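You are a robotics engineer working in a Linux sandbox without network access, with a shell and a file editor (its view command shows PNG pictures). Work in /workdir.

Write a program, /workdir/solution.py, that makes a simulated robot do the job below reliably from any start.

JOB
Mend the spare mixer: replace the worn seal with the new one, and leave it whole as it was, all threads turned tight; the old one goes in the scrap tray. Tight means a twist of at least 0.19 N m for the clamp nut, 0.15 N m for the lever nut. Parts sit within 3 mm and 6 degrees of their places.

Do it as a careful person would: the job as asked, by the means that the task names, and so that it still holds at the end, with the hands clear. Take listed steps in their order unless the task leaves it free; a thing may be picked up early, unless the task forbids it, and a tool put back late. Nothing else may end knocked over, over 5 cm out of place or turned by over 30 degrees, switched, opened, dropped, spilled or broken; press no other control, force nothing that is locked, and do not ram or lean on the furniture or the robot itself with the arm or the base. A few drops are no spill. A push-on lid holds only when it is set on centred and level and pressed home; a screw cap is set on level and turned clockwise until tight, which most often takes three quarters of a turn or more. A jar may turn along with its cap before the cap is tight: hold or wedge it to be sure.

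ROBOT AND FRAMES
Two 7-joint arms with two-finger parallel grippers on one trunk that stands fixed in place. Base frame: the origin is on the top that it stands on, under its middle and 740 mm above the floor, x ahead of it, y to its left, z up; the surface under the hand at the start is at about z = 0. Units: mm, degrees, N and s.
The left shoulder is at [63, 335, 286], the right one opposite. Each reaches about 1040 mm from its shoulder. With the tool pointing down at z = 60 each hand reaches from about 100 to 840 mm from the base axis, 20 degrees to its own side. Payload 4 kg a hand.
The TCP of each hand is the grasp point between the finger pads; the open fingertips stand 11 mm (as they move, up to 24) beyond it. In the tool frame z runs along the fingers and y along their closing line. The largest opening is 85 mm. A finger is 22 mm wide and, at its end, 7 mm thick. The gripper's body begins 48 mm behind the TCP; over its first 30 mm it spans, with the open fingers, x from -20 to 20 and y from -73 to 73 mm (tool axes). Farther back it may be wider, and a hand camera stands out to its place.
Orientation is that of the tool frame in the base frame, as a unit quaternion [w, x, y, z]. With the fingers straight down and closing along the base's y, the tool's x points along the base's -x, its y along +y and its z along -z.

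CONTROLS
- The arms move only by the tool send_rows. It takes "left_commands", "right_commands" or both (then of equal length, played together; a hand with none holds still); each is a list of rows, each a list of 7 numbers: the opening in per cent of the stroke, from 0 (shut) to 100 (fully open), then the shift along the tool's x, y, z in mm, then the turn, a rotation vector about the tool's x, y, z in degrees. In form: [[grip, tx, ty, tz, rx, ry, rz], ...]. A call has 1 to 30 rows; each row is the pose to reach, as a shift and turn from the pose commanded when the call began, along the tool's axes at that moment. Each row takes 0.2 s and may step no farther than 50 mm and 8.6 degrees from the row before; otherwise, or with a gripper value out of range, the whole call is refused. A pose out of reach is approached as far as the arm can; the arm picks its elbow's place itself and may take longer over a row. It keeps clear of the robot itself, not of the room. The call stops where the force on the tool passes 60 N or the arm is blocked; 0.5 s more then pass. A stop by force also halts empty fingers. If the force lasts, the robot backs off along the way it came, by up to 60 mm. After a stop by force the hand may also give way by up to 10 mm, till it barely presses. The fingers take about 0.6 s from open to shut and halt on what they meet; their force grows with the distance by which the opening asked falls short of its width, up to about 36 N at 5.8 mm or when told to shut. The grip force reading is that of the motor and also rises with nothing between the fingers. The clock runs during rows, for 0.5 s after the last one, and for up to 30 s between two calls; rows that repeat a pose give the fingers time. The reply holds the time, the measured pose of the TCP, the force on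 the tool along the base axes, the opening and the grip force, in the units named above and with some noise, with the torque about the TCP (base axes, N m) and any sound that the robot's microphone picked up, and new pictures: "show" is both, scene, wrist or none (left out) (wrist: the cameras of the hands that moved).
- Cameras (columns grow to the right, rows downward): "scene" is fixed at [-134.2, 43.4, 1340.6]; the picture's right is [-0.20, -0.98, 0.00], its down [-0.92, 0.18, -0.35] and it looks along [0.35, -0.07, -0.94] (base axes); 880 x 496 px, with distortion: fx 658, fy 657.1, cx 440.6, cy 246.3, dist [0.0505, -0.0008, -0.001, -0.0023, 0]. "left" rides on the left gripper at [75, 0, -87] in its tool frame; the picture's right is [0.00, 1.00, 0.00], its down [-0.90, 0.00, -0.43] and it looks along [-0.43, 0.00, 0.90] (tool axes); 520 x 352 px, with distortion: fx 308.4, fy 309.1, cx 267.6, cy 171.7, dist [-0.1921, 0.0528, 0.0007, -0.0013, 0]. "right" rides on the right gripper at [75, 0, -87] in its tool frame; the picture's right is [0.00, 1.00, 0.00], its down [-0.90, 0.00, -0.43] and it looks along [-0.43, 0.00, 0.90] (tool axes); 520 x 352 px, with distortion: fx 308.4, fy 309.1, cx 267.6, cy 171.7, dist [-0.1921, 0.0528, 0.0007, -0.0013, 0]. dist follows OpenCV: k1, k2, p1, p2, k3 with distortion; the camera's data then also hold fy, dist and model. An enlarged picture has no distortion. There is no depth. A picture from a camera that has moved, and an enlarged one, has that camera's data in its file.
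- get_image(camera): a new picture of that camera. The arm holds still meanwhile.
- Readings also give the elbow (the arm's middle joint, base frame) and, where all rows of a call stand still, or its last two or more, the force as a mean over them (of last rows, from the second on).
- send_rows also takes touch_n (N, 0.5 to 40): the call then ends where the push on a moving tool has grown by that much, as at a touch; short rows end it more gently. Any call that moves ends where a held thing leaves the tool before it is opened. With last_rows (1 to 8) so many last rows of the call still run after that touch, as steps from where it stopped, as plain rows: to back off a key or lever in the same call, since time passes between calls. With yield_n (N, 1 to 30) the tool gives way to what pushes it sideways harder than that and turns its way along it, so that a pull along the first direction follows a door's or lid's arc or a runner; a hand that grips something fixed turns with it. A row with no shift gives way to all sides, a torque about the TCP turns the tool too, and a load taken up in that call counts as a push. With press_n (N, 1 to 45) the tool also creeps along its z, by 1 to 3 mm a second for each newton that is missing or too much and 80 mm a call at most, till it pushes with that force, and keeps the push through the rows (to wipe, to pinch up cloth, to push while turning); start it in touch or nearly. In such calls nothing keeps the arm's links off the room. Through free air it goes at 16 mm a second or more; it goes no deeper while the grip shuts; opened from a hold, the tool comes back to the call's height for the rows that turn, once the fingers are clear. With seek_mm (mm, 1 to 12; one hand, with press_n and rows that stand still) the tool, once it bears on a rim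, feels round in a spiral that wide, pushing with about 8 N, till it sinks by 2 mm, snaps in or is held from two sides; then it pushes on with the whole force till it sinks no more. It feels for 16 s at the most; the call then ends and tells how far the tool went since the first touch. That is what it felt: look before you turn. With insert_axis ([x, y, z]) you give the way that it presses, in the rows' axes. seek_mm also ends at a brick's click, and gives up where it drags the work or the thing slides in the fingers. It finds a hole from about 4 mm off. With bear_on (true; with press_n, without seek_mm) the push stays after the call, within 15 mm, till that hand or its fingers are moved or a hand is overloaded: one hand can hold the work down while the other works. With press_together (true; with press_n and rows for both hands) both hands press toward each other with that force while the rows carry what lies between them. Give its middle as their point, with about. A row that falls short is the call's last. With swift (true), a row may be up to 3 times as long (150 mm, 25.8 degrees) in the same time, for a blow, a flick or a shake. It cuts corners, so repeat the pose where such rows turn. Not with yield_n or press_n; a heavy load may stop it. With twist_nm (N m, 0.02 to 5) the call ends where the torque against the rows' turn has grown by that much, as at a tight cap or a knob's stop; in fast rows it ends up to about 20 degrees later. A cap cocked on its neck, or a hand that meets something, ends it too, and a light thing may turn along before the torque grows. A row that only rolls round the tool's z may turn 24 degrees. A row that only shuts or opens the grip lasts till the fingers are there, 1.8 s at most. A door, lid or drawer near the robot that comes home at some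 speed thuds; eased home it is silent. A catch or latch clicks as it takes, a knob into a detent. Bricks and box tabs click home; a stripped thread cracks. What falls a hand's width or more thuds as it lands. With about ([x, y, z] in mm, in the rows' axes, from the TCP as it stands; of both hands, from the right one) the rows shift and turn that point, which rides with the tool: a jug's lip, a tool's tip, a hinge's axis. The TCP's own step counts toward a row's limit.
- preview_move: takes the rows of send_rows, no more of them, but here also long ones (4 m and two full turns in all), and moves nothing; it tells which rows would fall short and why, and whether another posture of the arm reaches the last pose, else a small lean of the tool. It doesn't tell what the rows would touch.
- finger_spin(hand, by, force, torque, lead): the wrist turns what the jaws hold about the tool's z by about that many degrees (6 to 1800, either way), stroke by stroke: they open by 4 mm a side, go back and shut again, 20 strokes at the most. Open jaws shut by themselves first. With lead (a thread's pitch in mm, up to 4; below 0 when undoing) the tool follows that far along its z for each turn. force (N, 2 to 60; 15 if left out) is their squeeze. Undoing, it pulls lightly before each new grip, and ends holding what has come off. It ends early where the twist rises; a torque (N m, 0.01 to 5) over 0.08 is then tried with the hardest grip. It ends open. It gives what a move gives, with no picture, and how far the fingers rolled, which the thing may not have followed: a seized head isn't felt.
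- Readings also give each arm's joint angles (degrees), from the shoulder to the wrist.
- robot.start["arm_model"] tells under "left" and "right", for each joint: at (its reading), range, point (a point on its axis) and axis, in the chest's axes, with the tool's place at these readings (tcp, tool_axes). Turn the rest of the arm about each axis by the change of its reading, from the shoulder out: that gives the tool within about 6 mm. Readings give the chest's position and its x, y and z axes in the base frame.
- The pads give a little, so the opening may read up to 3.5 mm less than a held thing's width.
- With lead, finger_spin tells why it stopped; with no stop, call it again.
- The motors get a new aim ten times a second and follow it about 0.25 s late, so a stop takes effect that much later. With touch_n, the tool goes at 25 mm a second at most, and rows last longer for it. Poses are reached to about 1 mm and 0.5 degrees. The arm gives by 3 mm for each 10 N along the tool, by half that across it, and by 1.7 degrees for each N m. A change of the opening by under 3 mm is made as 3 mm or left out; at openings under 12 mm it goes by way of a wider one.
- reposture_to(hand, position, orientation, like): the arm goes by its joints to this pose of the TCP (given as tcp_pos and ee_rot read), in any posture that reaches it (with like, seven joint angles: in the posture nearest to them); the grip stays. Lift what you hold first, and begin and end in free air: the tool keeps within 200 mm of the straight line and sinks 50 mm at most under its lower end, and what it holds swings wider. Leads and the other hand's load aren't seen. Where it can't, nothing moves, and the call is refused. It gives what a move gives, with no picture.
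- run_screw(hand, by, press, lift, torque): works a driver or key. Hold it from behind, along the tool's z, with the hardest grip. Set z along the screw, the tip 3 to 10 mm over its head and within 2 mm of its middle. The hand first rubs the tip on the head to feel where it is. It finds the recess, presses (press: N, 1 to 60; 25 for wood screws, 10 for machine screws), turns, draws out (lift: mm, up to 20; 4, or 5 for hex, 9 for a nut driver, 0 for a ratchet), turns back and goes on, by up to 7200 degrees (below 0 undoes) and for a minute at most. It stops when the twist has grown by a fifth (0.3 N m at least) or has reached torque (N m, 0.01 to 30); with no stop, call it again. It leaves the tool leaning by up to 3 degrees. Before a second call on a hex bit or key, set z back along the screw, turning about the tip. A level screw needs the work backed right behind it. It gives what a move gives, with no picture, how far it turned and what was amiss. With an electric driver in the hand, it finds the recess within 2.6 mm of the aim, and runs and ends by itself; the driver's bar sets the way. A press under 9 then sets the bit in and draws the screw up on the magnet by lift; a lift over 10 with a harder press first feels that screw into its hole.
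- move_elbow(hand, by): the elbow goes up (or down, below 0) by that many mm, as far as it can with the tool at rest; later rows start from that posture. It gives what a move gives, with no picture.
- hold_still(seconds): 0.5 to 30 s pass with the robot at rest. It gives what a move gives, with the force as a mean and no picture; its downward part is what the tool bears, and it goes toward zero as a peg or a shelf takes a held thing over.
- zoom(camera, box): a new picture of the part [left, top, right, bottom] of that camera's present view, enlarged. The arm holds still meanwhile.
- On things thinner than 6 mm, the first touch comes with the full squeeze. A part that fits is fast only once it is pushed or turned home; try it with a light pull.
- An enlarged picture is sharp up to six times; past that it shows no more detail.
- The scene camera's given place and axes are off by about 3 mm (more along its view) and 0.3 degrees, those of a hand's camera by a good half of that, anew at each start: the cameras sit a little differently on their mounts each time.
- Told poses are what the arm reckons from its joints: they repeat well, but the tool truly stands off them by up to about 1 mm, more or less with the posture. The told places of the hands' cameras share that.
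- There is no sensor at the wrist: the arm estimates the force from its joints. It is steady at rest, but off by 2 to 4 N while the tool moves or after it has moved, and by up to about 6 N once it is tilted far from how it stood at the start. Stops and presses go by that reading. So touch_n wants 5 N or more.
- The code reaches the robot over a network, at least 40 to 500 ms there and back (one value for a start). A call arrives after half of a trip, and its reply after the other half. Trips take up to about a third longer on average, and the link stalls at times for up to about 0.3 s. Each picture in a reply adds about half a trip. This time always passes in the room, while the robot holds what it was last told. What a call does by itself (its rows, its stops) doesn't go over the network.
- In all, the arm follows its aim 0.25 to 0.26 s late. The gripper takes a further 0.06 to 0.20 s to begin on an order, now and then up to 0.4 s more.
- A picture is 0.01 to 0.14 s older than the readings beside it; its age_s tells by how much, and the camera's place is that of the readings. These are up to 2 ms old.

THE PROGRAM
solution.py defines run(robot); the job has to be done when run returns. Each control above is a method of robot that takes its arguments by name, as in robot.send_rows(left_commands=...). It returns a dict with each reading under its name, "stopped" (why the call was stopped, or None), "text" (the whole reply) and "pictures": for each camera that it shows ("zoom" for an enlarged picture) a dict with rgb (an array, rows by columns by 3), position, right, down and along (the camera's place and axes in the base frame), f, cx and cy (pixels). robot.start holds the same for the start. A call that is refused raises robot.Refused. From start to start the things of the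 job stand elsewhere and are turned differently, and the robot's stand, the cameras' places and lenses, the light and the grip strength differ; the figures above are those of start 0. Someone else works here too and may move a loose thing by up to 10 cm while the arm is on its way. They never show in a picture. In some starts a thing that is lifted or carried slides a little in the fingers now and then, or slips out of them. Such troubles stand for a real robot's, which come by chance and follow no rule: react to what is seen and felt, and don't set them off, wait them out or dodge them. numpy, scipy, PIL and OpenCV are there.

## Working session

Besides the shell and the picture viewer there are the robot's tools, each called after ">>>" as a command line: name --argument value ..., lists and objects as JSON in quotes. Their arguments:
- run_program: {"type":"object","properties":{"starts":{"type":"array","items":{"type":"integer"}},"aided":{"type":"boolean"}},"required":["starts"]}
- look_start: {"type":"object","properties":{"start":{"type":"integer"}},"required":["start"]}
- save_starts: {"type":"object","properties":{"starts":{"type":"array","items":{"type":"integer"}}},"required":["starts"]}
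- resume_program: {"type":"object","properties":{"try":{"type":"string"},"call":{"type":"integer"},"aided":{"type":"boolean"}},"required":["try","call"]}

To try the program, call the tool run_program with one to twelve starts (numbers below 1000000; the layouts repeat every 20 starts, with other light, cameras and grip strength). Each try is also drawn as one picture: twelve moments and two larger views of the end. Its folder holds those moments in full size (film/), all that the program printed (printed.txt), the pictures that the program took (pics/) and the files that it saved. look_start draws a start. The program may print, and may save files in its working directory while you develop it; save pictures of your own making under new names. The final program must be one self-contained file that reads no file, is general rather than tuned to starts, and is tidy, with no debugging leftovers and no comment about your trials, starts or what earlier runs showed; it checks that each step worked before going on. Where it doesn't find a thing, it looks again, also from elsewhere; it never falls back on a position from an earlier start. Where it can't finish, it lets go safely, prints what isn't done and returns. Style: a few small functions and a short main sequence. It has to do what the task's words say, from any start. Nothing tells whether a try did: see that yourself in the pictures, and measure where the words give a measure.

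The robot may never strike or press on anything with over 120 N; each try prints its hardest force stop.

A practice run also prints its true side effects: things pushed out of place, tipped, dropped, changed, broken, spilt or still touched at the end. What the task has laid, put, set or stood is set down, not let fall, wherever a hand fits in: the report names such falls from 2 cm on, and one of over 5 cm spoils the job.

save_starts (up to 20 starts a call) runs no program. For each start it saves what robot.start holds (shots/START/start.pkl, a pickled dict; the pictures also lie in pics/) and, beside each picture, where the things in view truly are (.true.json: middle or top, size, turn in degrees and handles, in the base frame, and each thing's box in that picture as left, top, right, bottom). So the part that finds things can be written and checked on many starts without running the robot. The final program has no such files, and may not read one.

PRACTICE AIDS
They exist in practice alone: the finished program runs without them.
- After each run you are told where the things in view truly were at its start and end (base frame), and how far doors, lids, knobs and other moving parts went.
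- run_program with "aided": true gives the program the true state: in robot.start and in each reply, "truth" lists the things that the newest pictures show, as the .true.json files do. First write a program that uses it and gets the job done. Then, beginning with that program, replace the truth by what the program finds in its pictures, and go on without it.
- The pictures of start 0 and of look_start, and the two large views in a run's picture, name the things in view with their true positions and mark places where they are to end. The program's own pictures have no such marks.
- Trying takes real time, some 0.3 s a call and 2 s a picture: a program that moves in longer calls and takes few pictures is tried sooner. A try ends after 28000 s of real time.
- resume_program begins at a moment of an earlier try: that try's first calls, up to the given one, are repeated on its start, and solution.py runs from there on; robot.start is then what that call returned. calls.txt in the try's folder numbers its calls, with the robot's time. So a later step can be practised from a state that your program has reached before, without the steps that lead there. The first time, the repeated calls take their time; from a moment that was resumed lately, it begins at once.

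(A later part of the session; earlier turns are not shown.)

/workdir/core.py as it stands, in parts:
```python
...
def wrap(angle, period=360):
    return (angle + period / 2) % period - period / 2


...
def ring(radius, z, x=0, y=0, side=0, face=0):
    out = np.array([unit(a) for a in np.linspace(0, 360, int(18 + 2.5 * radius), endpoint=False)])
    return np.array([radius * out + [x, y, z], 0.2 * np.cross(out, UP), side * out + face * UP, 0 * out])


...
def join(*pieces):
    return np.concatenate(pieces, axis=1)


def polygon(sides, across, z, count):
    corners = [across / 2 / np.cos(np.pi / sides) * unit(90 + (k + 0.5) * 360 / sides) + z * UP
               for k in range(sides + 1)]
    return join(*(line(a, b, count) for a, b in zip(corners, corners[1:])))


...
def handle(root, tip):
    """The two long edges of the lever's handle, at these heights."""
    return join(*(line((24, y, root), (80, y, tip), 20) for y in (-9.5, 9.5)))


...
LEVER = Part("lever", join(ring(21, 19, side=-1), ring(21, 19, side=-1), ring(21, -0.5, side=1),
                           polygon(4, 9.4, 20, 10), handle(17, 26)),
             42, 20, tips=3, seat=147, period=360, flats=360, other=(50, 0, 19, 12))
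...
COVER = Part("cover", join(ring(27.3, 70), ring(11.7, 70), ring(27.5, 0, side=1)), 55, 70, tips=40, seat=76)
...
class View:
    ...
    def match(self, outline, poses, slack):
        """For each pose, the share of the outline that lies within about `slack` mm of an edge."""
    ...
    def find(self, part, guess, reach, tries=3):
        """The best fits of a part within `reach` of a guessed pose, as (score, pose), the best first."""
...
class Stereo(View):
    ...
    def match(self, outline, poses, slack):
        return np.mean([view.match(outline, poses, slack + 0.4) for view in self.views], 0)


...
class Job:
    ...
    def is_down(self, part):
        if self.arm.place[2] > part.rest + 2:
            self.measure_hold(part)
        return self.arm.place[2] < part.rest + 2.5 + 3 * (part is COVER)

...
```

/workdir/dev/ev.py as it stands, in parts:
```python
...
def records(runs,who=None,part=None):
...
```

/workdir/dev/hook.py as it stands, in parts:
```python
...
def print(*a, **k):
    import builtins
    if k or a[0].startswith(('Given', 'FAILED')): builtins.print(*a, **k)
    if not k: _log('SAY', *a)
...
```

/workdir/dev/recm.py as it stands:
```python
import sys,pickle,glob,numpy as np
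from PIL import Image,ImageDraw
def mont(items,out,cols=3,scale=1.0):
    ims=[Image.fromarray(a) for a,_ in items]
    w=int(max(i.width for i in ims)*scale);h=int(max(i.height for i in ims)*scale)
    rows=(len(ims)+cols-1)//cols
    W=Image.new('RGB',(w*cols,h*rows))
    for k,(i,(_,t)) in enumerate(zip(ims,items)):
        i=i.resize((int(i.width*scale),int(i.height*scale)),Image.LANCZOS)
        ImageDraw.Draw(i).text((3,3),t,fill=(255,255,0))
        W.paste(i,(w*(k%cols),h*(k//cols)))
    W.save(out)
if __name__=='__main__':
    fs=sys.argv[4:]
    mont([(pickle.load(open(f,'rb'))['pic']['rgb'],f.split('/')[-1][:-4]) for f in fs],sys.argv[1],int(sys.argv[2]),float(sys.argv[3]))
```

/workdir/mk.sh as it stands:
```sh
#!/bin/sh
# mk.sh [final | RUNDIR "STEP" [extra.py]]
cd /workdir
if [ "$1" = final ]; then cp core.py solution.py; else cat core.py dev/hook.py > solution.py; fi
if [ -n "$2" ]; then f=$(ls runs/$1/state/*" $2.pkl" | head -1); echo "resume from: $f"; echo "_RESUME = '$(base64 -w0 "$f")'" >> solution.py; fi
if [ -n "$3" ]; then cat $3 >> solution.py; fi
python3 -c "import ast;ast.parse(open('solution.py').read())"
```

```bash
cd /workdir && L=runs/036_start321/log.txt; n=$(grep -n "== put_on lever t" $L | head -1 | cut -d: -f1); sed -n "$n,+75p" $L | sed 's/ j=\[[^]]*\]//' | cut -c1-200
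```

```text
== put_on lever t=713.6 call=330
[331] t=719.7 travel l  p=[230.5, -18.8, 215.4] F=[-1.7, 0.9, -2.7] Mz=0.07 w=42.5 gf=39.6 
   >> 1.98 times; it has an f, cx and cy of its own
  FIND 332 measure_hold lever [0.72, 0.72, 0.68] [   0.8   -0.3  -22.5 -180.5   -0.2   -0.9] err=[-1.3  0.1  1.9] -0.5 tilt=1.0 0.2s
   >> 1.46 times; it has an f, cx and cy of its own
  FIND 333 put_on cover [0.75, 0.75, 0.75] [277.3 -19.7  76.  179.5   0.    0. ] err=[-1.7  0.3  0. ] 0.0 tilt=0.0 0.2s
[334] t=722.9 put_on l  p=[277.4, -19.0, 210.3] F=[-1.0, -0.2, -2.6] Mz=0.06 w=42.5 gf=39.2 
[335] t=725.7 slide_on l {'touch_n': 8} p=[277.8, -19.9, 172.3] F=[0.2, 0.6, 1.0] Mz=0.1 w=42.5 gf=39.9 STOP stopped in row 10 (left hand): the force on the tool changed by as much as was asked; the 
[336] t=727.0 slide_on l {'touch_n': 8} p=[277.8, -19.8, 172.2] F=[-0.1, 0.1, -0.2] Mz=0.06 w=42.5 gf=39.8 STOP stopped in row 3 (left hand): the force on the tool changed by as much as was asked; the
   >> 1.92 times; it has an f, cx and cy of its own
  FIND 337 measure_hold lever [0.7, 0.7, 0.69] [   0.2   -0.3  -22.9 -180.3   -0.4   -0.2] err=[-1.8  0.2  1.3] -0.3 tilt=1.0 0.2s
  FIND 337 measure_hold lever [0.69] [   0.5   -0.4  -22.5 -180.2   -0.9    0. ] err=[-1.4  0.1  1.7] -0.2 tilt=1.0 0.1s
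[338] t=745.1 slide_on l {'press_n': 10, 'seek_mm': 5} p=[276.0, -22.3, 172.3] F=[7.5, 7.8, 7.4] Mz=0.1 w=42.5 gf=39.2 
   >> left joints allow a turn about the tool's z of: [300.0, -160.0]
   >> the left tool went since the first touch: [-1.4, -3.0, 0.1]
  FIND 339 measure_hold lever [0.69, 0.69, 0.64] [   0.2   -0.4  -23.  -180.4    0.    -0.3] err=[-1.3  0.7  1.3] -0.3 tilt=0.0 0.2s
  FIND 339 measure_hold lever [0.68] [   0.6   -0.6  -22.5 -180.3   -0.9    0. ] err=[-0.9  0.4  1.8] -0.2 tilt=0.0 0.1s
[340] t=747.0 slide_on l  p=[275.7, -21.8, 172.7] F=[7.7, 2.3, -1.0] Mz=0.01 w=42.5 gf=39.7 
[341] t=748.2 slide_on l {'touch_n': 8} p=[276.1, -21.4, 172.5] F=[0.5, -0.3, 1.0] Mz=0.03 w=42.5 gf=39.5 STOP stopped in row 2 (left hand): the force on the tool changed by as much as was asked; the 
  FIND 342 measure_hold lever [0.69, 0.68, 0.55] [   0.3   -0.4  -23.  -180.7   -0.3   -0.5] err=[-1.2  0.4  1.5] -0.7 tilt=0.0 0.2s
  FIND 342 measure_hold lever [0.68] [   0.6   -0.6  -22.5 -180.6   -1.2    0. ] err=[-0.8  0.2  2. ] -0.6 tilt=0.0 0.1s
[343] t=766.4 slide_on l {'press_n': 10, 'seek_mm': 7} p=[278.1, -17.0, 172.6] F=[-2.4, -8.3, 7.2] Mz=0.06 w=42.5 gf=39.5 
   >> left joints allow a turn about the tool's z of: [300.0, -170.0]
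   >> the left tool went since the first touch: [1.5, 4.5, 0.3]
  FIND 344 measure_hold lever [0.7, 0.68, 0.68] [   0.7   -0.2  -22.9 -180.4   -0.2   -1.1] err=[-0.8  0.   1.7] -1.1 tilt=1.0 0.3s
  FIND 344 measure_hold lever [0.66] [   1.    -0.4  -22.5 -179.1   -1.     0. ] err=[-0.5 -0.2  2.1] 0.2 tilt=1.0 0.1s
[345] t=768.2 slide_on l  p=[277.7, -17.7, 172.9] F=[1.5, -5.4, 1.4] Mz=0.07 w=42.5 gf=39.2 
[346] t=769.6 slide_on l {'touch_n': 8} p=[277.8, -18.3, 172.6] F=[0.7, 0.8, -0.7] Mz=0.09 w=42.5 gf=39.4 STOP stopped in row 3 (left hand): the force on the tool changed by as much as was asked; the 
   >> 1.91 times; it has an f, cx and cy of its own
  FIND 347 measure_hold lever [0.69, 0.69, 0.68] [   0.4    0.   -22.9 -181.4   -0.4   -0.1] err=[-1.2 -0.1  1.7] -1.2 tilt=0.0 0.3s
  FIND 347 measure_hold lever [0.68] [   0.7   -0.2  -22.5 -180.5   -1.2    0. ] err=[-0.9 -0.3  2.1] -0.3 tilt=0.0 0.1s
[348] t=787.8 slide_on l {'press_n': 10, 'seek_mm': 7} p=[277.7, -19.2, 172.1] F=[2.7, -0.3, 7.9] Mz=0.08 w=42.5 gf=39.2 
   >> left joints allow a turn about the tool's z of: [300.0, -160.0]
   >> the left tool went since the first touch: [0.0, -0.4, -0.1]
  FIND 349 measure_hold lever [0.69, 0.68, 0.67] [   1.    -0.4  -22.8 -180.4   -0.3   -0.6] err=[-0.8 -0.   2.3] -0.6 tilt=0.0 0.4s
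  FIND 349 measure_hold lever [0.68] [   1.3   -0.6  -22.5 -180.5   -1.2    0. ] err=[-0.5 -0.3  2.6] -0.7 tilt=0.0 0.1s
[350] t=789.8 slide_on l  p=[276.2, -19.0, 172.7] F=[2.7, -0.8, 2.9] Mz=0.01 w=42.5 gf=39.6 
SAY lever: the lever does not go on
== back_off lever t=789.8 call=350
[351] t=792.4 back_off l  p=[276.0, -18.5, 254.5] F=[0.7, -0.1, -0.7] Mz=0.01 w=42.5 gf=39.5 
== park lever t=792.4 call=351
[352] t=796.5 travel l  p=[468.9, 340.8, 212.5] F=[3.2, 1.1, -2.4] Mz=0.05 w=42.5 gf=39.3 
[353] t=797.9 set_down l  p=[468.5, 340.2, 115.0] F=[0.0, 0.4, 0.0] Mz=0.05 w=42.5 gf=39.4 
  FIND 354 measure_hold lever [0.72, 0.72, 0.71] [   0.3   -0.2  -22.8 -179.9   -0.1   -0.2] err=[-1.8 -0.5  2.2] -0.1 tilt=1.0 0.3s
  FIND 354 measure_hold lever [0.71] [   0.5   -0.3  -22.5 -179.6   -0.8    0. ] err=[-1.5 -0.6  2.5] 0.2 tilt=1.0 0.1s
[355] t=799.8 set_down l  p=[469.6, 340.8, 113.7] F=[0.4, 0.0, -1.8] Mz=0.09 w=42.5 gf=39.6 
[356] t=804.5 set_down l {'touch_n': 7} p=[469.4, 340.2, 25.4] F=[-0.7, -0.1, 1.8] Mz=0.09 w=42.5 gf=39.6 STOP stopped in row 20 (left hand): the force on the tool changed by as much as was asked; the
[357] t=805.8 set_down l {'touch_n': 7} p=[469.8, 340.3, 25.3] F=[1.7, 1.7, -0.3] Mz=0.09 w=42.5 gf=38.8 STOP stopped in row 3 (left hand): the force on the tool changed by as much as was asked; the c
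[358] t=807.3 release l  p=[469.7, 340.1, 25.4] F=[1.9, -0.1, -0.3] Mz=0.11 w=57.0 gf=0.0 
== pick lever t=807.3 call=358
[359] t=810.2 travel l  p=[468.6, 338.1, 210.9] F=[1.0, -0.1, -0.3] Mz=0.05 w=57.0 gf=0.1 
[360] t=811.4 travel l  p=[496.7, 339.8, 210.5] F=[-0.1, 0.9, -1.2] Mz=0.14 w=85.1 gf=0.0 
  FIND 361 spot lever [0.63, 0.63, 0.63] [ 469.9  341.1    0.  -179.6    0.     0. ] err=[-1.6  0.1  0. ] 0.4 tilt=0.0 0.9s
   >> 3.63 times; it has an f, cx and cy of its own
  FIND 362 spot lever [0.66, 0.66, 0.63] [ 469.9  340.3    0.  -179.6    0.     0. ] err=[-1.6 -0.7  0. ] 0.4 tilt=0.0 0.2s
[363] t=814.6 travel l  p=[469.7, 339.8, 211.2] F=[2.2, 1.0, -1.4] Mz=0.14 w=85.1 gf=0.1 
[364] t=816.3 pick l  p=[469.4, 340.7, 59.3] F=[1.3, 1.1, 0.6] Mz=0.02 w=56.2 gf=0.1 
  FIND 365 pick lever [0.69, 0.68, 0.57] [ 469.5  340.3    0.  -180.7    0.     0. ] err=[-2.  -0.7  0. ] -0.7 tilt=0.0 0.2s
[366] t=818.0 reach_down l  p=[469.6, 340.3, 60.1] F=[0.6, -0.3, 0.5] Mz=0.02 w=56.2 gf=0.1 
[367] t=819.0 reach_down l  p=[469.1, 340.5, 50.6] F=[1.4, 1.6, -0.7] Mz=0.14 w=56.2 gf=0.2 
[368] t=820.7 reach_down l {'touch_n': 7} p=[469.2, 340.5, 25.2] F=[0.5, -0.3, -1.4] Mz=0.14 w=56.2 gf=0.0 
[369] t=822.4 close_on l  p=[469.3, 340.5, 25.6] F=[0.6, -0.1, -1.1] Mz=0.12 w=42.5 gf=39.7 
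== put_on lever t=822.4 call=369
[370] t=828.7 travel l  p=[232.0, -22.3, 215.9] F=[1.5, -0.8, -1.7] Mz=0.13 w=42.5 gf=39.5 
  FIND 371 measure_hold lever [0.71, 0.69, 0.69] [  1.5   0.3 -23.7 180.1  -0.3  -2.8] err=[-1.   0.1  1.2] 0.7 tilt=0.0 0.2s
   >> 1.47 times; it has an f, cx and cy of its own
  FIND 372 put_on cover [0.75, 0.75, 0.75] [277.2 -19.5  76.  179.5   0.    0. ] err=[-1.8  0.5  0. ] 0.0 tilt=0.0 0.3s
[373] t=831.8 put_on l  p=[278.2, -20.3, 211.6] F=[-0.2, -0.7, -1.7] Mz=0.1 w=42.5 gf=39.3 
[374] t=834.6 slide_on l {'touch_n': 8} p=[278.1, -19.8, 173.3] F=[2.6, 1.5, -1.3] Mz=0.17 w=42.5 gf=39.5 STOP stopped in row 10 (left hand): the force on the tool changed by as much as was asked; the
[375] t=836.0 slide_on l {'touch_n': 8} p=[277.7, -19.8, 173.2] F=[2.2, 1.1, -2.0] Mz=0.09 w=42.5 gf=39.5 STOP stopped in row 3 (left hand): the force on the tool changed by as much as was asked; the 
   >> 1.94 times; it has an f, cx and cy of its own
  FIND 376 measure_hold lever [0.69, 0.69, 0.57] [  1.2   0.  -24.3 178.9   0.1  -3.6] err=[-1.6  0.3 -0.1] -0.1 tilt=3.0 0.4s
[377] t=838.3 release l  p=[277.0, -19.6, 172.9] F=[1.0, 0.6, -0.5] Mz=0.09 w=57.0 gf=0.1 
[378] t=839.9 inspect l  p=[277.7, -19.8, 216.4] F=[1.8, 1.6, 0.0] Mz=0.08 w=57.0 gf=0.1 
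[379] t=841.6 inspect l  p=[277.7, -20.1, 215.6] F=[1.8, -0.8, 0.9] Mz=0.08 w=85.1 gf=0.1 
  FIND 380 inspect lever [0.69, 0.69, 0.69] [274.6 -17.1 143.6 181.8   0.    0. ] err=[-3.9  2.9 -2.4] 1.8 tilt=3.0 0.3s
```

```bash
cd /workdir && L=runs/036_start327/log.txt; grep -n -E "^==|^SAY" $L | cut -c1-100 | head -90; for n in $(grep -n "^SAY" $L | cut -d: -f1); do echo ---; sed -n "$((n-7)),$((n))p" $L | sed 's/ j=\[[^]]*\]//' | cut -c1-220; done
```

```text
1:== survey t=0 call=0
22:== calibrate lever nut t=43.2 call=18
36:== move lever nut park t=62.4 call=27
37:== take_off lever nut t=62.4 call=27
67:== park lever nut t=166.8 call=55
75:SAY lever nut: it slipped out of the fingers
76:== back_off lever nut t=175.8 call=60
79:== recover lever nut t=180.3 call=62
80:== sight_on_table lever nut t=180.3 call=62
88:== pick lever nut t=185.7 call=66
101:== park lever nut t=203.7 call=76
105:SAY lever nut: it slipped out of the fingers
106:== back_off lever nut t=209.5 call=78
109:== recover lever nut t=212.9 call=80
110:== sight_on_table lever nut t=212.9 call=80
117:== erect lever nut t=218.5 call=84
118:== pick lever nut t=218.5 call=84
131:== park lever nut t=235.8 call=94
134:SAY lever nut: it slipped out of the fingers
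135:== back_off lever nut t=241.8 call=95
138:== recover lever nut t=245.6 call=97
139:== sight_on_table lever nut t=245.6 call=97
153:== sight_on_table lever nut t=263.4 call=105
162:== pick lever nut t=271.6 call=109
177:== park lever nut t=292.2 call=121
186:== move lever park t=308.8 call=128
187:== take_off lever t=308.8 call=128
198:== park lever t=325.2 call=137
207:== move cover park t=341.2 call=144
208:== take_off cover t=341.2 call=144
220:== park cover t=359.1 call=153
230:== move clamp nut park t=373.5 call=160
231:== take_off clamp nut t=373.5 call=160
256:== park clamp nut t=438.7 call=183
265:== move thrust ring park t=455.4 call=190
266:== take_off thrust ring t=455.4 call=190
277:== park thrust ring t=470.2 call=199
287:== move cartridge park t=485.8 call=206
288:== take_off cartridge t=485.8 call=206
298:== park cartridge t=504.8 call=215
309:== move worn seal scrap t=520.0 call=222
310:== take_off worn seal t=520.0 call=222
321:== scrap worn seal t=535.1 call=231
343:== move new seal put_on t=556.9 call=246
344:== pick new seal t=556.9 call=246
357:== put_on new seal t=572.4 call=256
384:== move cartridge put_on t=592.6 call=268
385:== pick cartridge t=592.6 call=268
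397:== put_on cartridge t=611.2 call=278
413:== move thrust ring put_on t=630.1 call=289
414:== pick thrust ring t=630.1 call=289
427:== put_on thrust ring t=645.0 call=299
441:== move clamp nut put_on t=664.6 call=309
442:== pick clamp nut t=664.6 call=309
455:== put_on clamp nut t=678.8 call=319
465:== screw_on clamp nut t=695.4 call=325
499:== move cover put_on t=780.7 call=355
500:== pick cover t=780.7 call=355
513:== put_on cover t=795.0 call=365
532:== move lever put_on t=821.4 call=378
533:== pick lever t=821.4 call=378
546:== put_on lever t=836.6 call=388
560:== move lever nut put_on t=854.7 call=398
561:== pick lever nut t=854.7 call=398
573:== put_on lever nut t=868.0 call=408
582:== screw_on lever nut t=880.6 call=414
629:== centre_lever t=1006.7 call=456
---
[56] t=171.2 travel l  p=[359.9, 20.5, 215.4] F=[-0.2, -0.9, 1.5] Mz=-0.11 w=25.4 gf=37.0 
[57] t=172.7 set_down l  p=[359.6, 19.2, 117.9] F=[0.5, -1.2, 0.9] Mz=-0.04 w=25.4 gf=37.0 
   >> 3.23 times; it has an f, cx and cy of its own
  FIND 58 measure_hold lever nut [0.84, 0.81, 0.68] [ -0.7   1.1 -25.2  -5.5   0.4   1.6] err=[-1.   1.5  0.2] 0.0 tilt=1.0 0.1s
  FIND 58 measure_hold lever nut [0.78] [ -0.1   1.2 -24.9  -5.5   0.9   0. ] err=[-0.5  1.1  0.5] 0.0 tilt=1.0 0.0s
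[59] t=174.4 set_down l  p=[359.5, 19.5, 116.1] F=[0.3, -1.8, 0.6] Mz=0.1 w=25.4 gf=36.8 
[60] t=175.8 set_down l {'touch_n': 7} p=[359.3, 19.6, 98.8] F=[0.2, -1.6, 0.4] Mz=0.19 w=0.0 gf=27.6 STOP stopped in row 4 (left hand): the held thing left the tool; the commanded pose is now the 
SAY lever nut: it slipped out of the fingers
---
[74] t=200.9 reach_down l  p=[359.2, 20.6, 45.4] F=[-2.1, -0.4, 1.9] Mz=0.06 w=38.6 gf=0.0 
[75] t=202.5 reach_down l {'touch_n': 7} p=[359.3, 21.4, 25.1] F=[-0.5, -1.5, 0.9] Mz=0.01 w=38.6 gf=0.1 
[76] t=203.7 close_on l  p=[359.3, 21.6, 25.4] F=[-0.6, -1.7, 1.7] Mz=0.02 w=25.7 gf=36.9 
== park lever nut t=203.7 call=76
[77] t=208.8 travel l  p=[360.3, 19.7, 215.2] F=[0.2, -0.9, 1.2] Mz=0.08 w=15.2 gf=2.7 
[78] t=209.5 set_down l  p=[360.5, 19.5, 215.0] F=[0.3, -0.9, 1.4] Mz=0.13 w=0.0 gf=29.7 STOP stopped in row 1 (left hand): the held thing left the tool; the commanded pose is now the 
   >> heard: thud
SAY lever nut: it slipped out of the fingers
---
[91] t=232.0 reach_down l  p=[387.0, -2.2, 62.9] F=[0.0, -3.2, 2.0] Mz=0.02 w=39.4 gf=0.0 
[92] t=233.1 reach_down l  p=[387.4, -2.7, 44.8] F=[0.7, -2.2, 2.0] Mz=-0.04 w=39.4 gf=0.1 
[93] t=234.4 reach_down l {'touch_n': 7} p=[387.4, -2.6, 33.2] F=[-0.2, -1.8, 2.3] Mz=-0.02 w=39.4 gf=0.0 
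[94] t=235.8 close_on l  p=[387.4, -2.6, 33.1] F=[-0.2, -1.8, 2.4] Mz=-0.02 w=25.7 gf=36.4 
== park lever nut t=235.8 call=94
[95] t=241.8 travel l  p=[530.0, 310.9, 224.0] F=[0.0, -0.6, 1.7] Mz=0.01 w=0.0 gf=27.1 STOP stopped in row 23 (left hand): the held thing left the tool; the commanded pose is now the
   >> heard: thud
SAY lever nut: it slipped out of the fingers
```

```bash
cd /workdir/dev && cat ev.py; cat ../runs/03[56]*/log.txt ../runs/026*/log.txt | grep -E "FIND.*(measure_hold|inspect|pick) .*err=" | python3 -c "
import sys,re,numpy as np,collections
D=collections.defaultdict(list)
for l in sys.stdin:
    m=re.match(r'\s*FIND \d+ (\w+) ([a-z\' ]+) \[([^\]]*)\] \[[^\]]*\] err=\[([^\]]*)\] (\S+)',l)
    if m and ',' in m[3]: D[m[1],m[2]].append([float(m[3].split(',')[0]),*map(float,m[4].split()),float(m[5])])
np.set_printoptions(precision=2,suppress=True)
for k in sorted(D):
    a=np.array(D[k]); print(k,len(a),'median',np.median(a,0),'mad',1.48*np.median(abs(a-np.median(a,0)),0))
"
```

```text
import sys;sys.path[:0]=['/workdir','/workdir/dev']
import core
from core import *
import pickle,glob,time
from recm import mont
np.set_printoptions(precision=1,suppress=True,linewidth=200)
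def parts(): return {p.name:p for p in vars(core).values() if isinstance(p,Part)}
def records(runs,who=None,part=None):
    for f in sorted(sum((glob.glob(f'/workdir/runs/{r}*/rec/*.pkl') for r in runs.split(',')),[])):
        d=pickle.load(open(f,'rb'))
        for k in d.get('finds',[]):
            if 'eye' in k and (who is None or k['who'] in who) and (part is None or k['part'] in part):
                k=dict(k);k['id']=f.split('/')[-3].replace('_start',':')+'/'+f[-7:-4];k['pic']=d['pic'];k['truth']=d['truth']
                v=View(d['pic'],np.zeros(3));v.eye,v.axes=k['eye'],k['axes'];k['view']=v
                t=k['true']
                if t is not None:
                    t=np.r_[t[:4],0,0]
                    if k['who']=='measure_hold':
                        p,H=k['hand'];t[:3]=(t[:3]-p)@H;t[3]=wrap(t[3]-bearing(H[:,0]))
                k['t']=t
                yield k
def draw(view,model,pose,im=None,colour=(0,255,0)):
    im=view.rgb.copy() if im is None else im
    R=axes_of(np.array(pose,float));P=model[0]@R.T+pose[:3]
    u,v,ok=view.pixels(P);ok&=((model[2]@R.T)*(view.eye-P)).sum(1)>=0
    for a,b in zip(u[ok],v[ok]): im[max(0,int(round(b))-0):int(round(b))+2,max(0,int(round(a))-0):int(round(a))+2]=colour
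    return im
def edges(view):
    im=view.rgb.copy();im[view.gaps.min(0)==0]=(0,200,255);return im
def load(run,n):
    d=pickle.load(open(glob.glob(f'/workdir/runs/{run}*/rec/{n:03d}.pkl')[0],'rb'));return View(d['pic'],d['mount']),d
def shape_of(k):
    p=parts()[k['part']];return FALLEN[p][k['shape']-1] if k.get('shape') else p
def shown(run,n,i=-1,m=None):
    v,d=load(run,n);k=d['finds'][i];pose=k['fits'][0][1]
    if k['who']=='measure_hold': v=v.within(*k['hand'])
    return draw(v,shape_of(k).outline,pose,edges(v) if m else None),f"{run[4:]}/{n} {k['who']} {k['part']} {k['fits'][0][0]:.2f}"
('inspect', 'cartridge') 56 median [ 0.61 -0.25  1.2   0.2   2.1 ] mad [0.03 1.11 1.11 0.59 4.22]
('inspect', 'clamp nut') 56 median [ 0.66 -1.1   2.55 -2.85  0.1 ] mad [0.03 0.89 1.41 0.59 0.3 ]
('inspect', 'cover') 56 median [ 0.66 -0.4   1.6  -0.4   0.  ] mad [0.03 1.04 1.33 0.59 0.  ]
('inspect', 'lever') 106 median [ 0.65 -0.9   0.8   2.25  0.15] mad [0.04 1.48 1.63 1.41 1.18]
('inspect', 'lever nut') 56 median [0.9 0.  0.3 0.7 0. ] mad [0.01 1.04 1.04 0.44 0.  ]
('inspect', 'new seal') 28 median [ 0.86 -0.1   0.6   0.45 -0.1 ] mad [0.01 1.11 1.63 0.59 0.15]
('inspect', 'thrust ring') 56 median [ 0.72 -0.15  1.05  0.8   0.  ] mad [0.01 1.18 1.48 0.74 0.  ]
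('inspect', 'worn seal') 28 median [ 0.79 -0.1   0.85  0.75 -0.15] mad [0.04 1.11 1.33 0.52 0.37]
('measure_hold', 'cartridge') 75 median [ 0.62 -0.7   1.1  -0.4   2.3 ] mad [0.04 1.63 1.78 1.18 2.96]
('measure_hold', 'clamp nut') 60 median [ 0.87 -0.65  0.25 -0.1   0.05] mad [0.03 1.18 1.26 0.59 0.37]
('measure_hold', 'cover') 56 median [ 0.81 -0.85  1.1   0.    0.  ] mad [0.04 1.26 1.48 0.44 0.  ]
('measure_hold', 'lever') 79 median [ 0.7 -0.7  0.1  1.9 -0.1] mad [0.03 1.18 1.18 1.18 0.74]
('measure_hold', 'lever nut') 64 median [ 0.84 -0.5   0.25  0.    0.  ] mad [0.02 1.26 1.41 0.59 0.  ]
('measure_hold', 'new seal') 144 median [ 0.81 -0.4   1.    0.4  -0.1 ] mad [0.04 1.18 1.63 1.33 0.44]
('measure_hold', 'thrust ring') 58 median [ 0.77 -0.8   0.8   0.4   0.  ] mad [0.04 1.04 1.48 0.89 0.  ]
('measure_hold', 'worn seal') 120 median [ 0.8  -1.    0.35  0.7  -0.3 ] mad [0.04 1.48 1.26 1.48 0.44]
('pick', 'cartridge') 32 median [ 0.66 -0.9   0.2  -0.5   2.65] mad [0.04 1.18 1.41 0.   2.74]
('pick', 'clamp nut') 28 median [ 0.69 -1.15  1.    0.    0.35] mad [0.04 1.18 1.41 0.   1.33]
('pick', 'cover') 29 median [ 0.77 -1.1   0.9   0.    0.  ] mad [0.06 1.48 1.33 0.   0.  ]
('pick', 'lever') 30 median [ 0.67 -0.75  0.8   0.   -0.1 ] mad [0.04 1.26 1.18 0.   0.81]
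('pick', 'lever nut') 32 median [ 0.87 -0.05  0.5  -0.5   0.  ] mad [0.01 1.11 1.18 0.   0.  ]
('pick', 'new seal') 28 median [ 0.88 -0.6   0.65 -0.5  -0.05] mad [0.02 0.89 1.55 0.   0.3 ]
('pick', 'thrust ring') 29 median [ 0.85 -1.5   0.2   0.    0.  ] mad [0.03 1.33 1.33 0.   0.  ]
('pick', 'worn seal') 1 median [ 0.86 -3.1   0.5  -0.5  -0.6 ] mad [0. 0. 0. 0. 0.]
```

```bash
cd /workdir/dev && cat > s13.py <<'E'
from ev import *
K=[k for k in records('035,036',('measure_hold','inspect'),('lever',)) if k['reach'][2]>0 and k['t'] is not None and k['reach'][3]<100][::2]
print(len(K))
def trial(name,out):
    p=replace(LEVER,outline=out);R={'measure_hold':[],'inspect':[]}
    for k in K:
        s,pose=k['view'].find(p,k['guess'],k['reach'])[0]
        R[k['who']].append([10*s,*(pose[:3]-k['t'][:3]),wrap(pose[3]-k['t'][3])])
    for w,a in R.items():
        a=np.array(a);print(name,w,np.median(a,0),a.std(0),flush=True)
def L(r=21,top=19,foot=-0.5,sq=9.4,sqz=20,h=(17,26),rf=None):
    return join(ring(r, top, side=-1), ring(r, top, side=-1), ring(rf or r, foot, side=1), polygon(4, sq, sqz, 10), handle(*h))
trial('now',L())
trial('r21.4',L(21.4))
trial('up2',L(21,21,1,9.4,21,(19,28)))
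trial('top20 h19',L(21,20,0,9.4,20,(19,28)))
trial('top20 r21.2 h19',L(21.2,20,0,9.4,20,(19,28)))
E
time python3 s13.py
```

```text
53
now measure_hold [ 7.  -0.4  0.2  2.2 -0.2] [0.3 1.1 0.7 1.  0.6]
now inspect [ 6.6 -1.   0.2  2.5  0.7] [0.4 1.5 1.6 2.  0.8]
r21.4 measure_hold [ 7.  -1.3  0.1  0.7 -0.2] [0.3 1.2 0.7 1.1 0.7]
r21.4 inspect [ 6.5 -1.   1.2  0.5  0.3] [0.4 1.3 1.2 1.5 0.9]
up2 measure_hold [ 6.9 -0.   0.1  0.4 -0.5] [0.4 1.3 0.7 1.  0.7]
up2 inspect [ 6.3 -1.   0.5  0.   0.6] [0.4 1.4 1.7 2.4 0.9]
top20 h19 measure_hold [ 6.9 -0.1  0.1  1.1 -0.4] [0.4 1.2 0.7 1.  0.7]
top20 h19 inspect [ 6.2 -0.6  0.5  1.2  0.7] [0.3 1.6 1.5 2.2 0.8]
top20 r21.2 h19 measure_hold [ 6.8 -0.6  0.2  0.6 -0.3] [0.3 1.3 0.7 1.1 0.8]
top20 r21.2 h19 inspect [ 6.3 -0.6  0.8  0.5  0.9] [0.4 1.5 1.5 1.8 0.9]
real	1m21.863s
user	1m19.519s
sys	0m1.635s
```

```bash
cd /workdir && python3 - <<'E'
s=open('core.py').read()
a="part.rest + 2.5 + 3 * (part is COVER)"
assert s.count(a)==1
s=s.replace(a,"part.rest + 2.5 + 3 * (part in (COVER, LEVER))")
open('core.py','w').write(s)
E
cp core.py dev/core_037.py
ls runs/034_start301 runs/034_start301/pics | head -30; cat runs/034_start301/printed.txt | cut -c1-400; awk '{print $1,$2,$4}' runs/034_start301/calls.txt | tail -130 | paste -sd' ' | cut -c1-3000
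```

```text
runs/034_start301:
calls.txt
film
film.png
pics
printed.txt
solution.py

runs/034_start301/pics:
000_left.json
000_left.png
000_right.json
000_right.png
000_scene.json
000_scene.png
006_left.json
006_left.png
007_zoom.json
007_zoom.png
008_zoom.json
008_zoom.png
012_left.json
012_left.png
016_left.json
016_left.png
020_left.json
020_left.png
023_scene.json
023_scene.png
027_zoom.json
thrust ring: it slipped out of the fingers
Given up: the thrust ring is nowhere to be seen.
Not done: put_on thrust ring, put_on clamp nut, put_on cover, put_on lever, put_on lever nut
208 439.7 send_rows 209 441.1 send_rows 210 441.2 zoom 211 443.7 send_rows 212 448.3 reposture_to 213 452.4 reposture_to 214 454.6 send_rows 215 454.7 get_image 216 456.2 zoom 217 458.9 send_rows 218 460.2 send_rows 219 461.0 send_rows 220 461.1 zoom 221 462.4 send_rows 222 463.2 send_rows 223 466.8 send_rows 224 468.5 send_rows 225 472.2 send_rows 226 472.3 zoom 227 473.1 zoom 228 475.0 send_rows 229 476.9 send_rows 230 478.0 send_rows 231 479.3 send_rows 232 481.1 send_rows 233 482.6 send_rows 234 482.7 zoom 235 488.6 send_rows 236 488.7 get_image 237 489.4 zoom 238 492.4 send_rows 239 494.0 send_rows 240 494.1 zoom 241 495.1 send_rows 242 495.9 send_rows 243 497.1 send_rows 244 498.3 send_rows 245 503.1 send_rows 246 504.1 send_rows 247 506.1 send_rows 248 507.9 send_rows 249 508.0 zoom 250 510.6 send_rows 251 510.6 zoom 252 520.6 send_rows 253 525.3 reposture_to 254 526.1 send_rows 255 526.2 get_image 256 530.9 send_rows 257 531.0 zoom 258 533.7 send_rows 259 533.8 zoom 260 546.8 send_rows 261 546.9 zoom 262 549.5 send_rows 263 549.5 zoom 264 564.9 send_rows 265 569.2 reposture_to 266 571.5 send_rows 267 571.6 get_image 268 577.1 reposture_to 269 578.1 send_rows 270 578.2 get_image 271 581.3 send_rows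 272 581.4 zoom 273 583.9 send_rows 274 584.0 zoom 275 600.7 send_rows 276 600.8 zoom 277 603.4 send_rows 278 603.5 zoom 279 617.8 send_rows 280 622.7 reposture_to 281 624.5 send_rows 282 624.6 get_image 283 626.7 send_rows 284 626.8 zoom 285 629.5 send_rows 286 629.6 zoom 287 647.5 send_rows 288 651.6 reposture_to 289 652.8 send_rows 290 652.9 get_image 291 655.5 send_rows 292 655.6 zoom 293 658.3 send_rows 294 658.4 zoom 295 673.8 send_rows 296 673.9 zoom 297 676.8 send_rows 298 676.9 zoom 299 689.8 send_rows 300 689.9 zoom 301 692.5 send_rows 302 692.6 zoom 303 708.8 send_rows 304 712.3 reposture_to 305 717.2 reposture_to 306 719.4 send_rows 307 719.5 zoom 308 722.1 send_rows 309 722.2 zoom 310 734.4 send_rows 311 739.5 reposture_to 312 743.6 reposture_to 313 745.9 send_rows 314 745.9 zoom 315 748.6 send_rows 316 748.7 zoom 317 766.7 send_rows 318 766.8 zoom 319 769.3 send_rows 320 769.4 zoom 321 780.6 send_rows 322 780.7 zoom 323 783.4 send_rows 324 783.5 zoom 325 804.0 send_rows 326 804.1 zoom 327 806.7 send_rows 328 806.8 zoom 329 823.6 send_rows 330 823.7 zoom 331 826.3 send_rows 332 826.4 zoom 333 846.5 send_rows 334 846.6 zoom 335 850.2 send_rows 336 850.3 zoom 337 868.9 send_rows
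```

View /workdir/runs/034_start301/film.png

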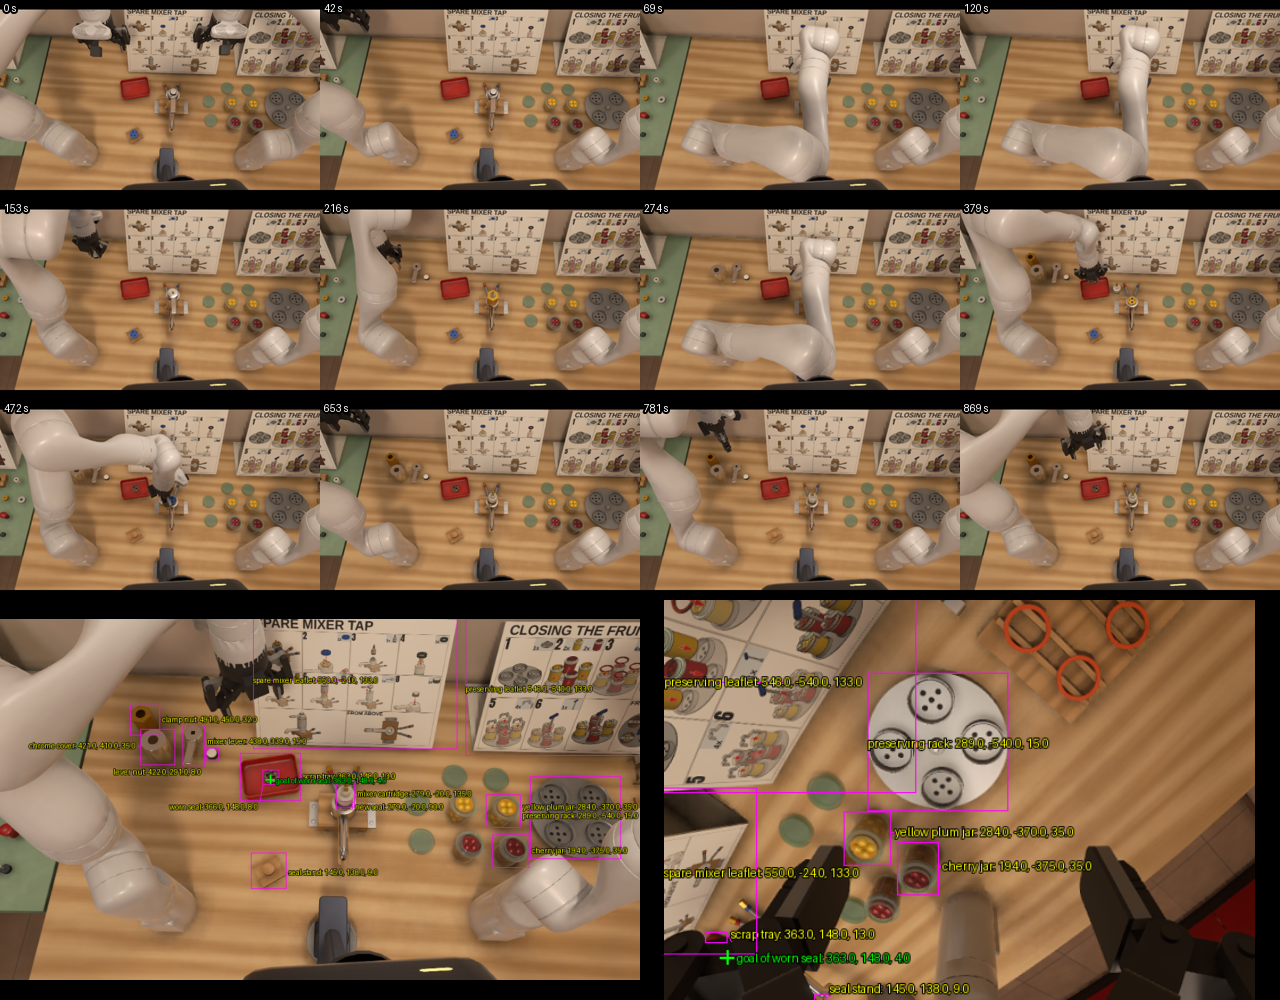

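```bash
cd /workdir && ./mk.sh && (cd dev && python3 mock.py 2; tail -3 /tmp/mock/log.txt | cut -c1-160) && ./mk.sh final && cmp core.py solution.py && python3 -m pyflakes solution.py 2>/dev/null; grep -nE "open\(|truth|pickle|TODO|debug" solution.py; wc -l solution.py; tail -20 solution.py
```

```text
  FIND 374 inspect lever [0.8] [ 279. -120.  147.  180.    0.    0.]  0.0s
[375] t=601.6 withdraw l  p=[279.0, -120.0, 320.0] F=[0, 0, 0] Mz=0 w=85.0 gf=0 j=[0, 20, 0, 0, 0, 60, 0] 
END 601.6 {'lever nut': None, 'lever': None, 'cover': None, 'clamp nut': None, 'thrust ring': None, 'cartridge': None, 'new seal': None, 'worn seal': None}
1219 solution.py
        with suppress(Trouble, self.robot.Refused):
            self.release()
            arm.rise(320).run()


def run(robot):
    job = Job(robot)
    upper = [LEVER_NUT, LEVER, COVER, CLAMP_NUT, RING, CARTRIDGE]
    steps = [(part, job.park) for part in upper] + [(WORN_SEAL, job.scrap)]
    steps += [(part, job.put_on) for part in [NEW_SEAL] + upper[::-1]]
    try:
        job.survey()
        while steps:
            job.move(*steps[0])
            del steps[0]
        job.centre_lever()
    except (Trouble, Lost, robot.Refused) as trouble:
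        print(f"Given up: {trouble}.")
        print("Not done:", *(f"{deliver.__name__} {part.name}," for part, deliver in steps), "centre lever")
    job.withdraw()
```

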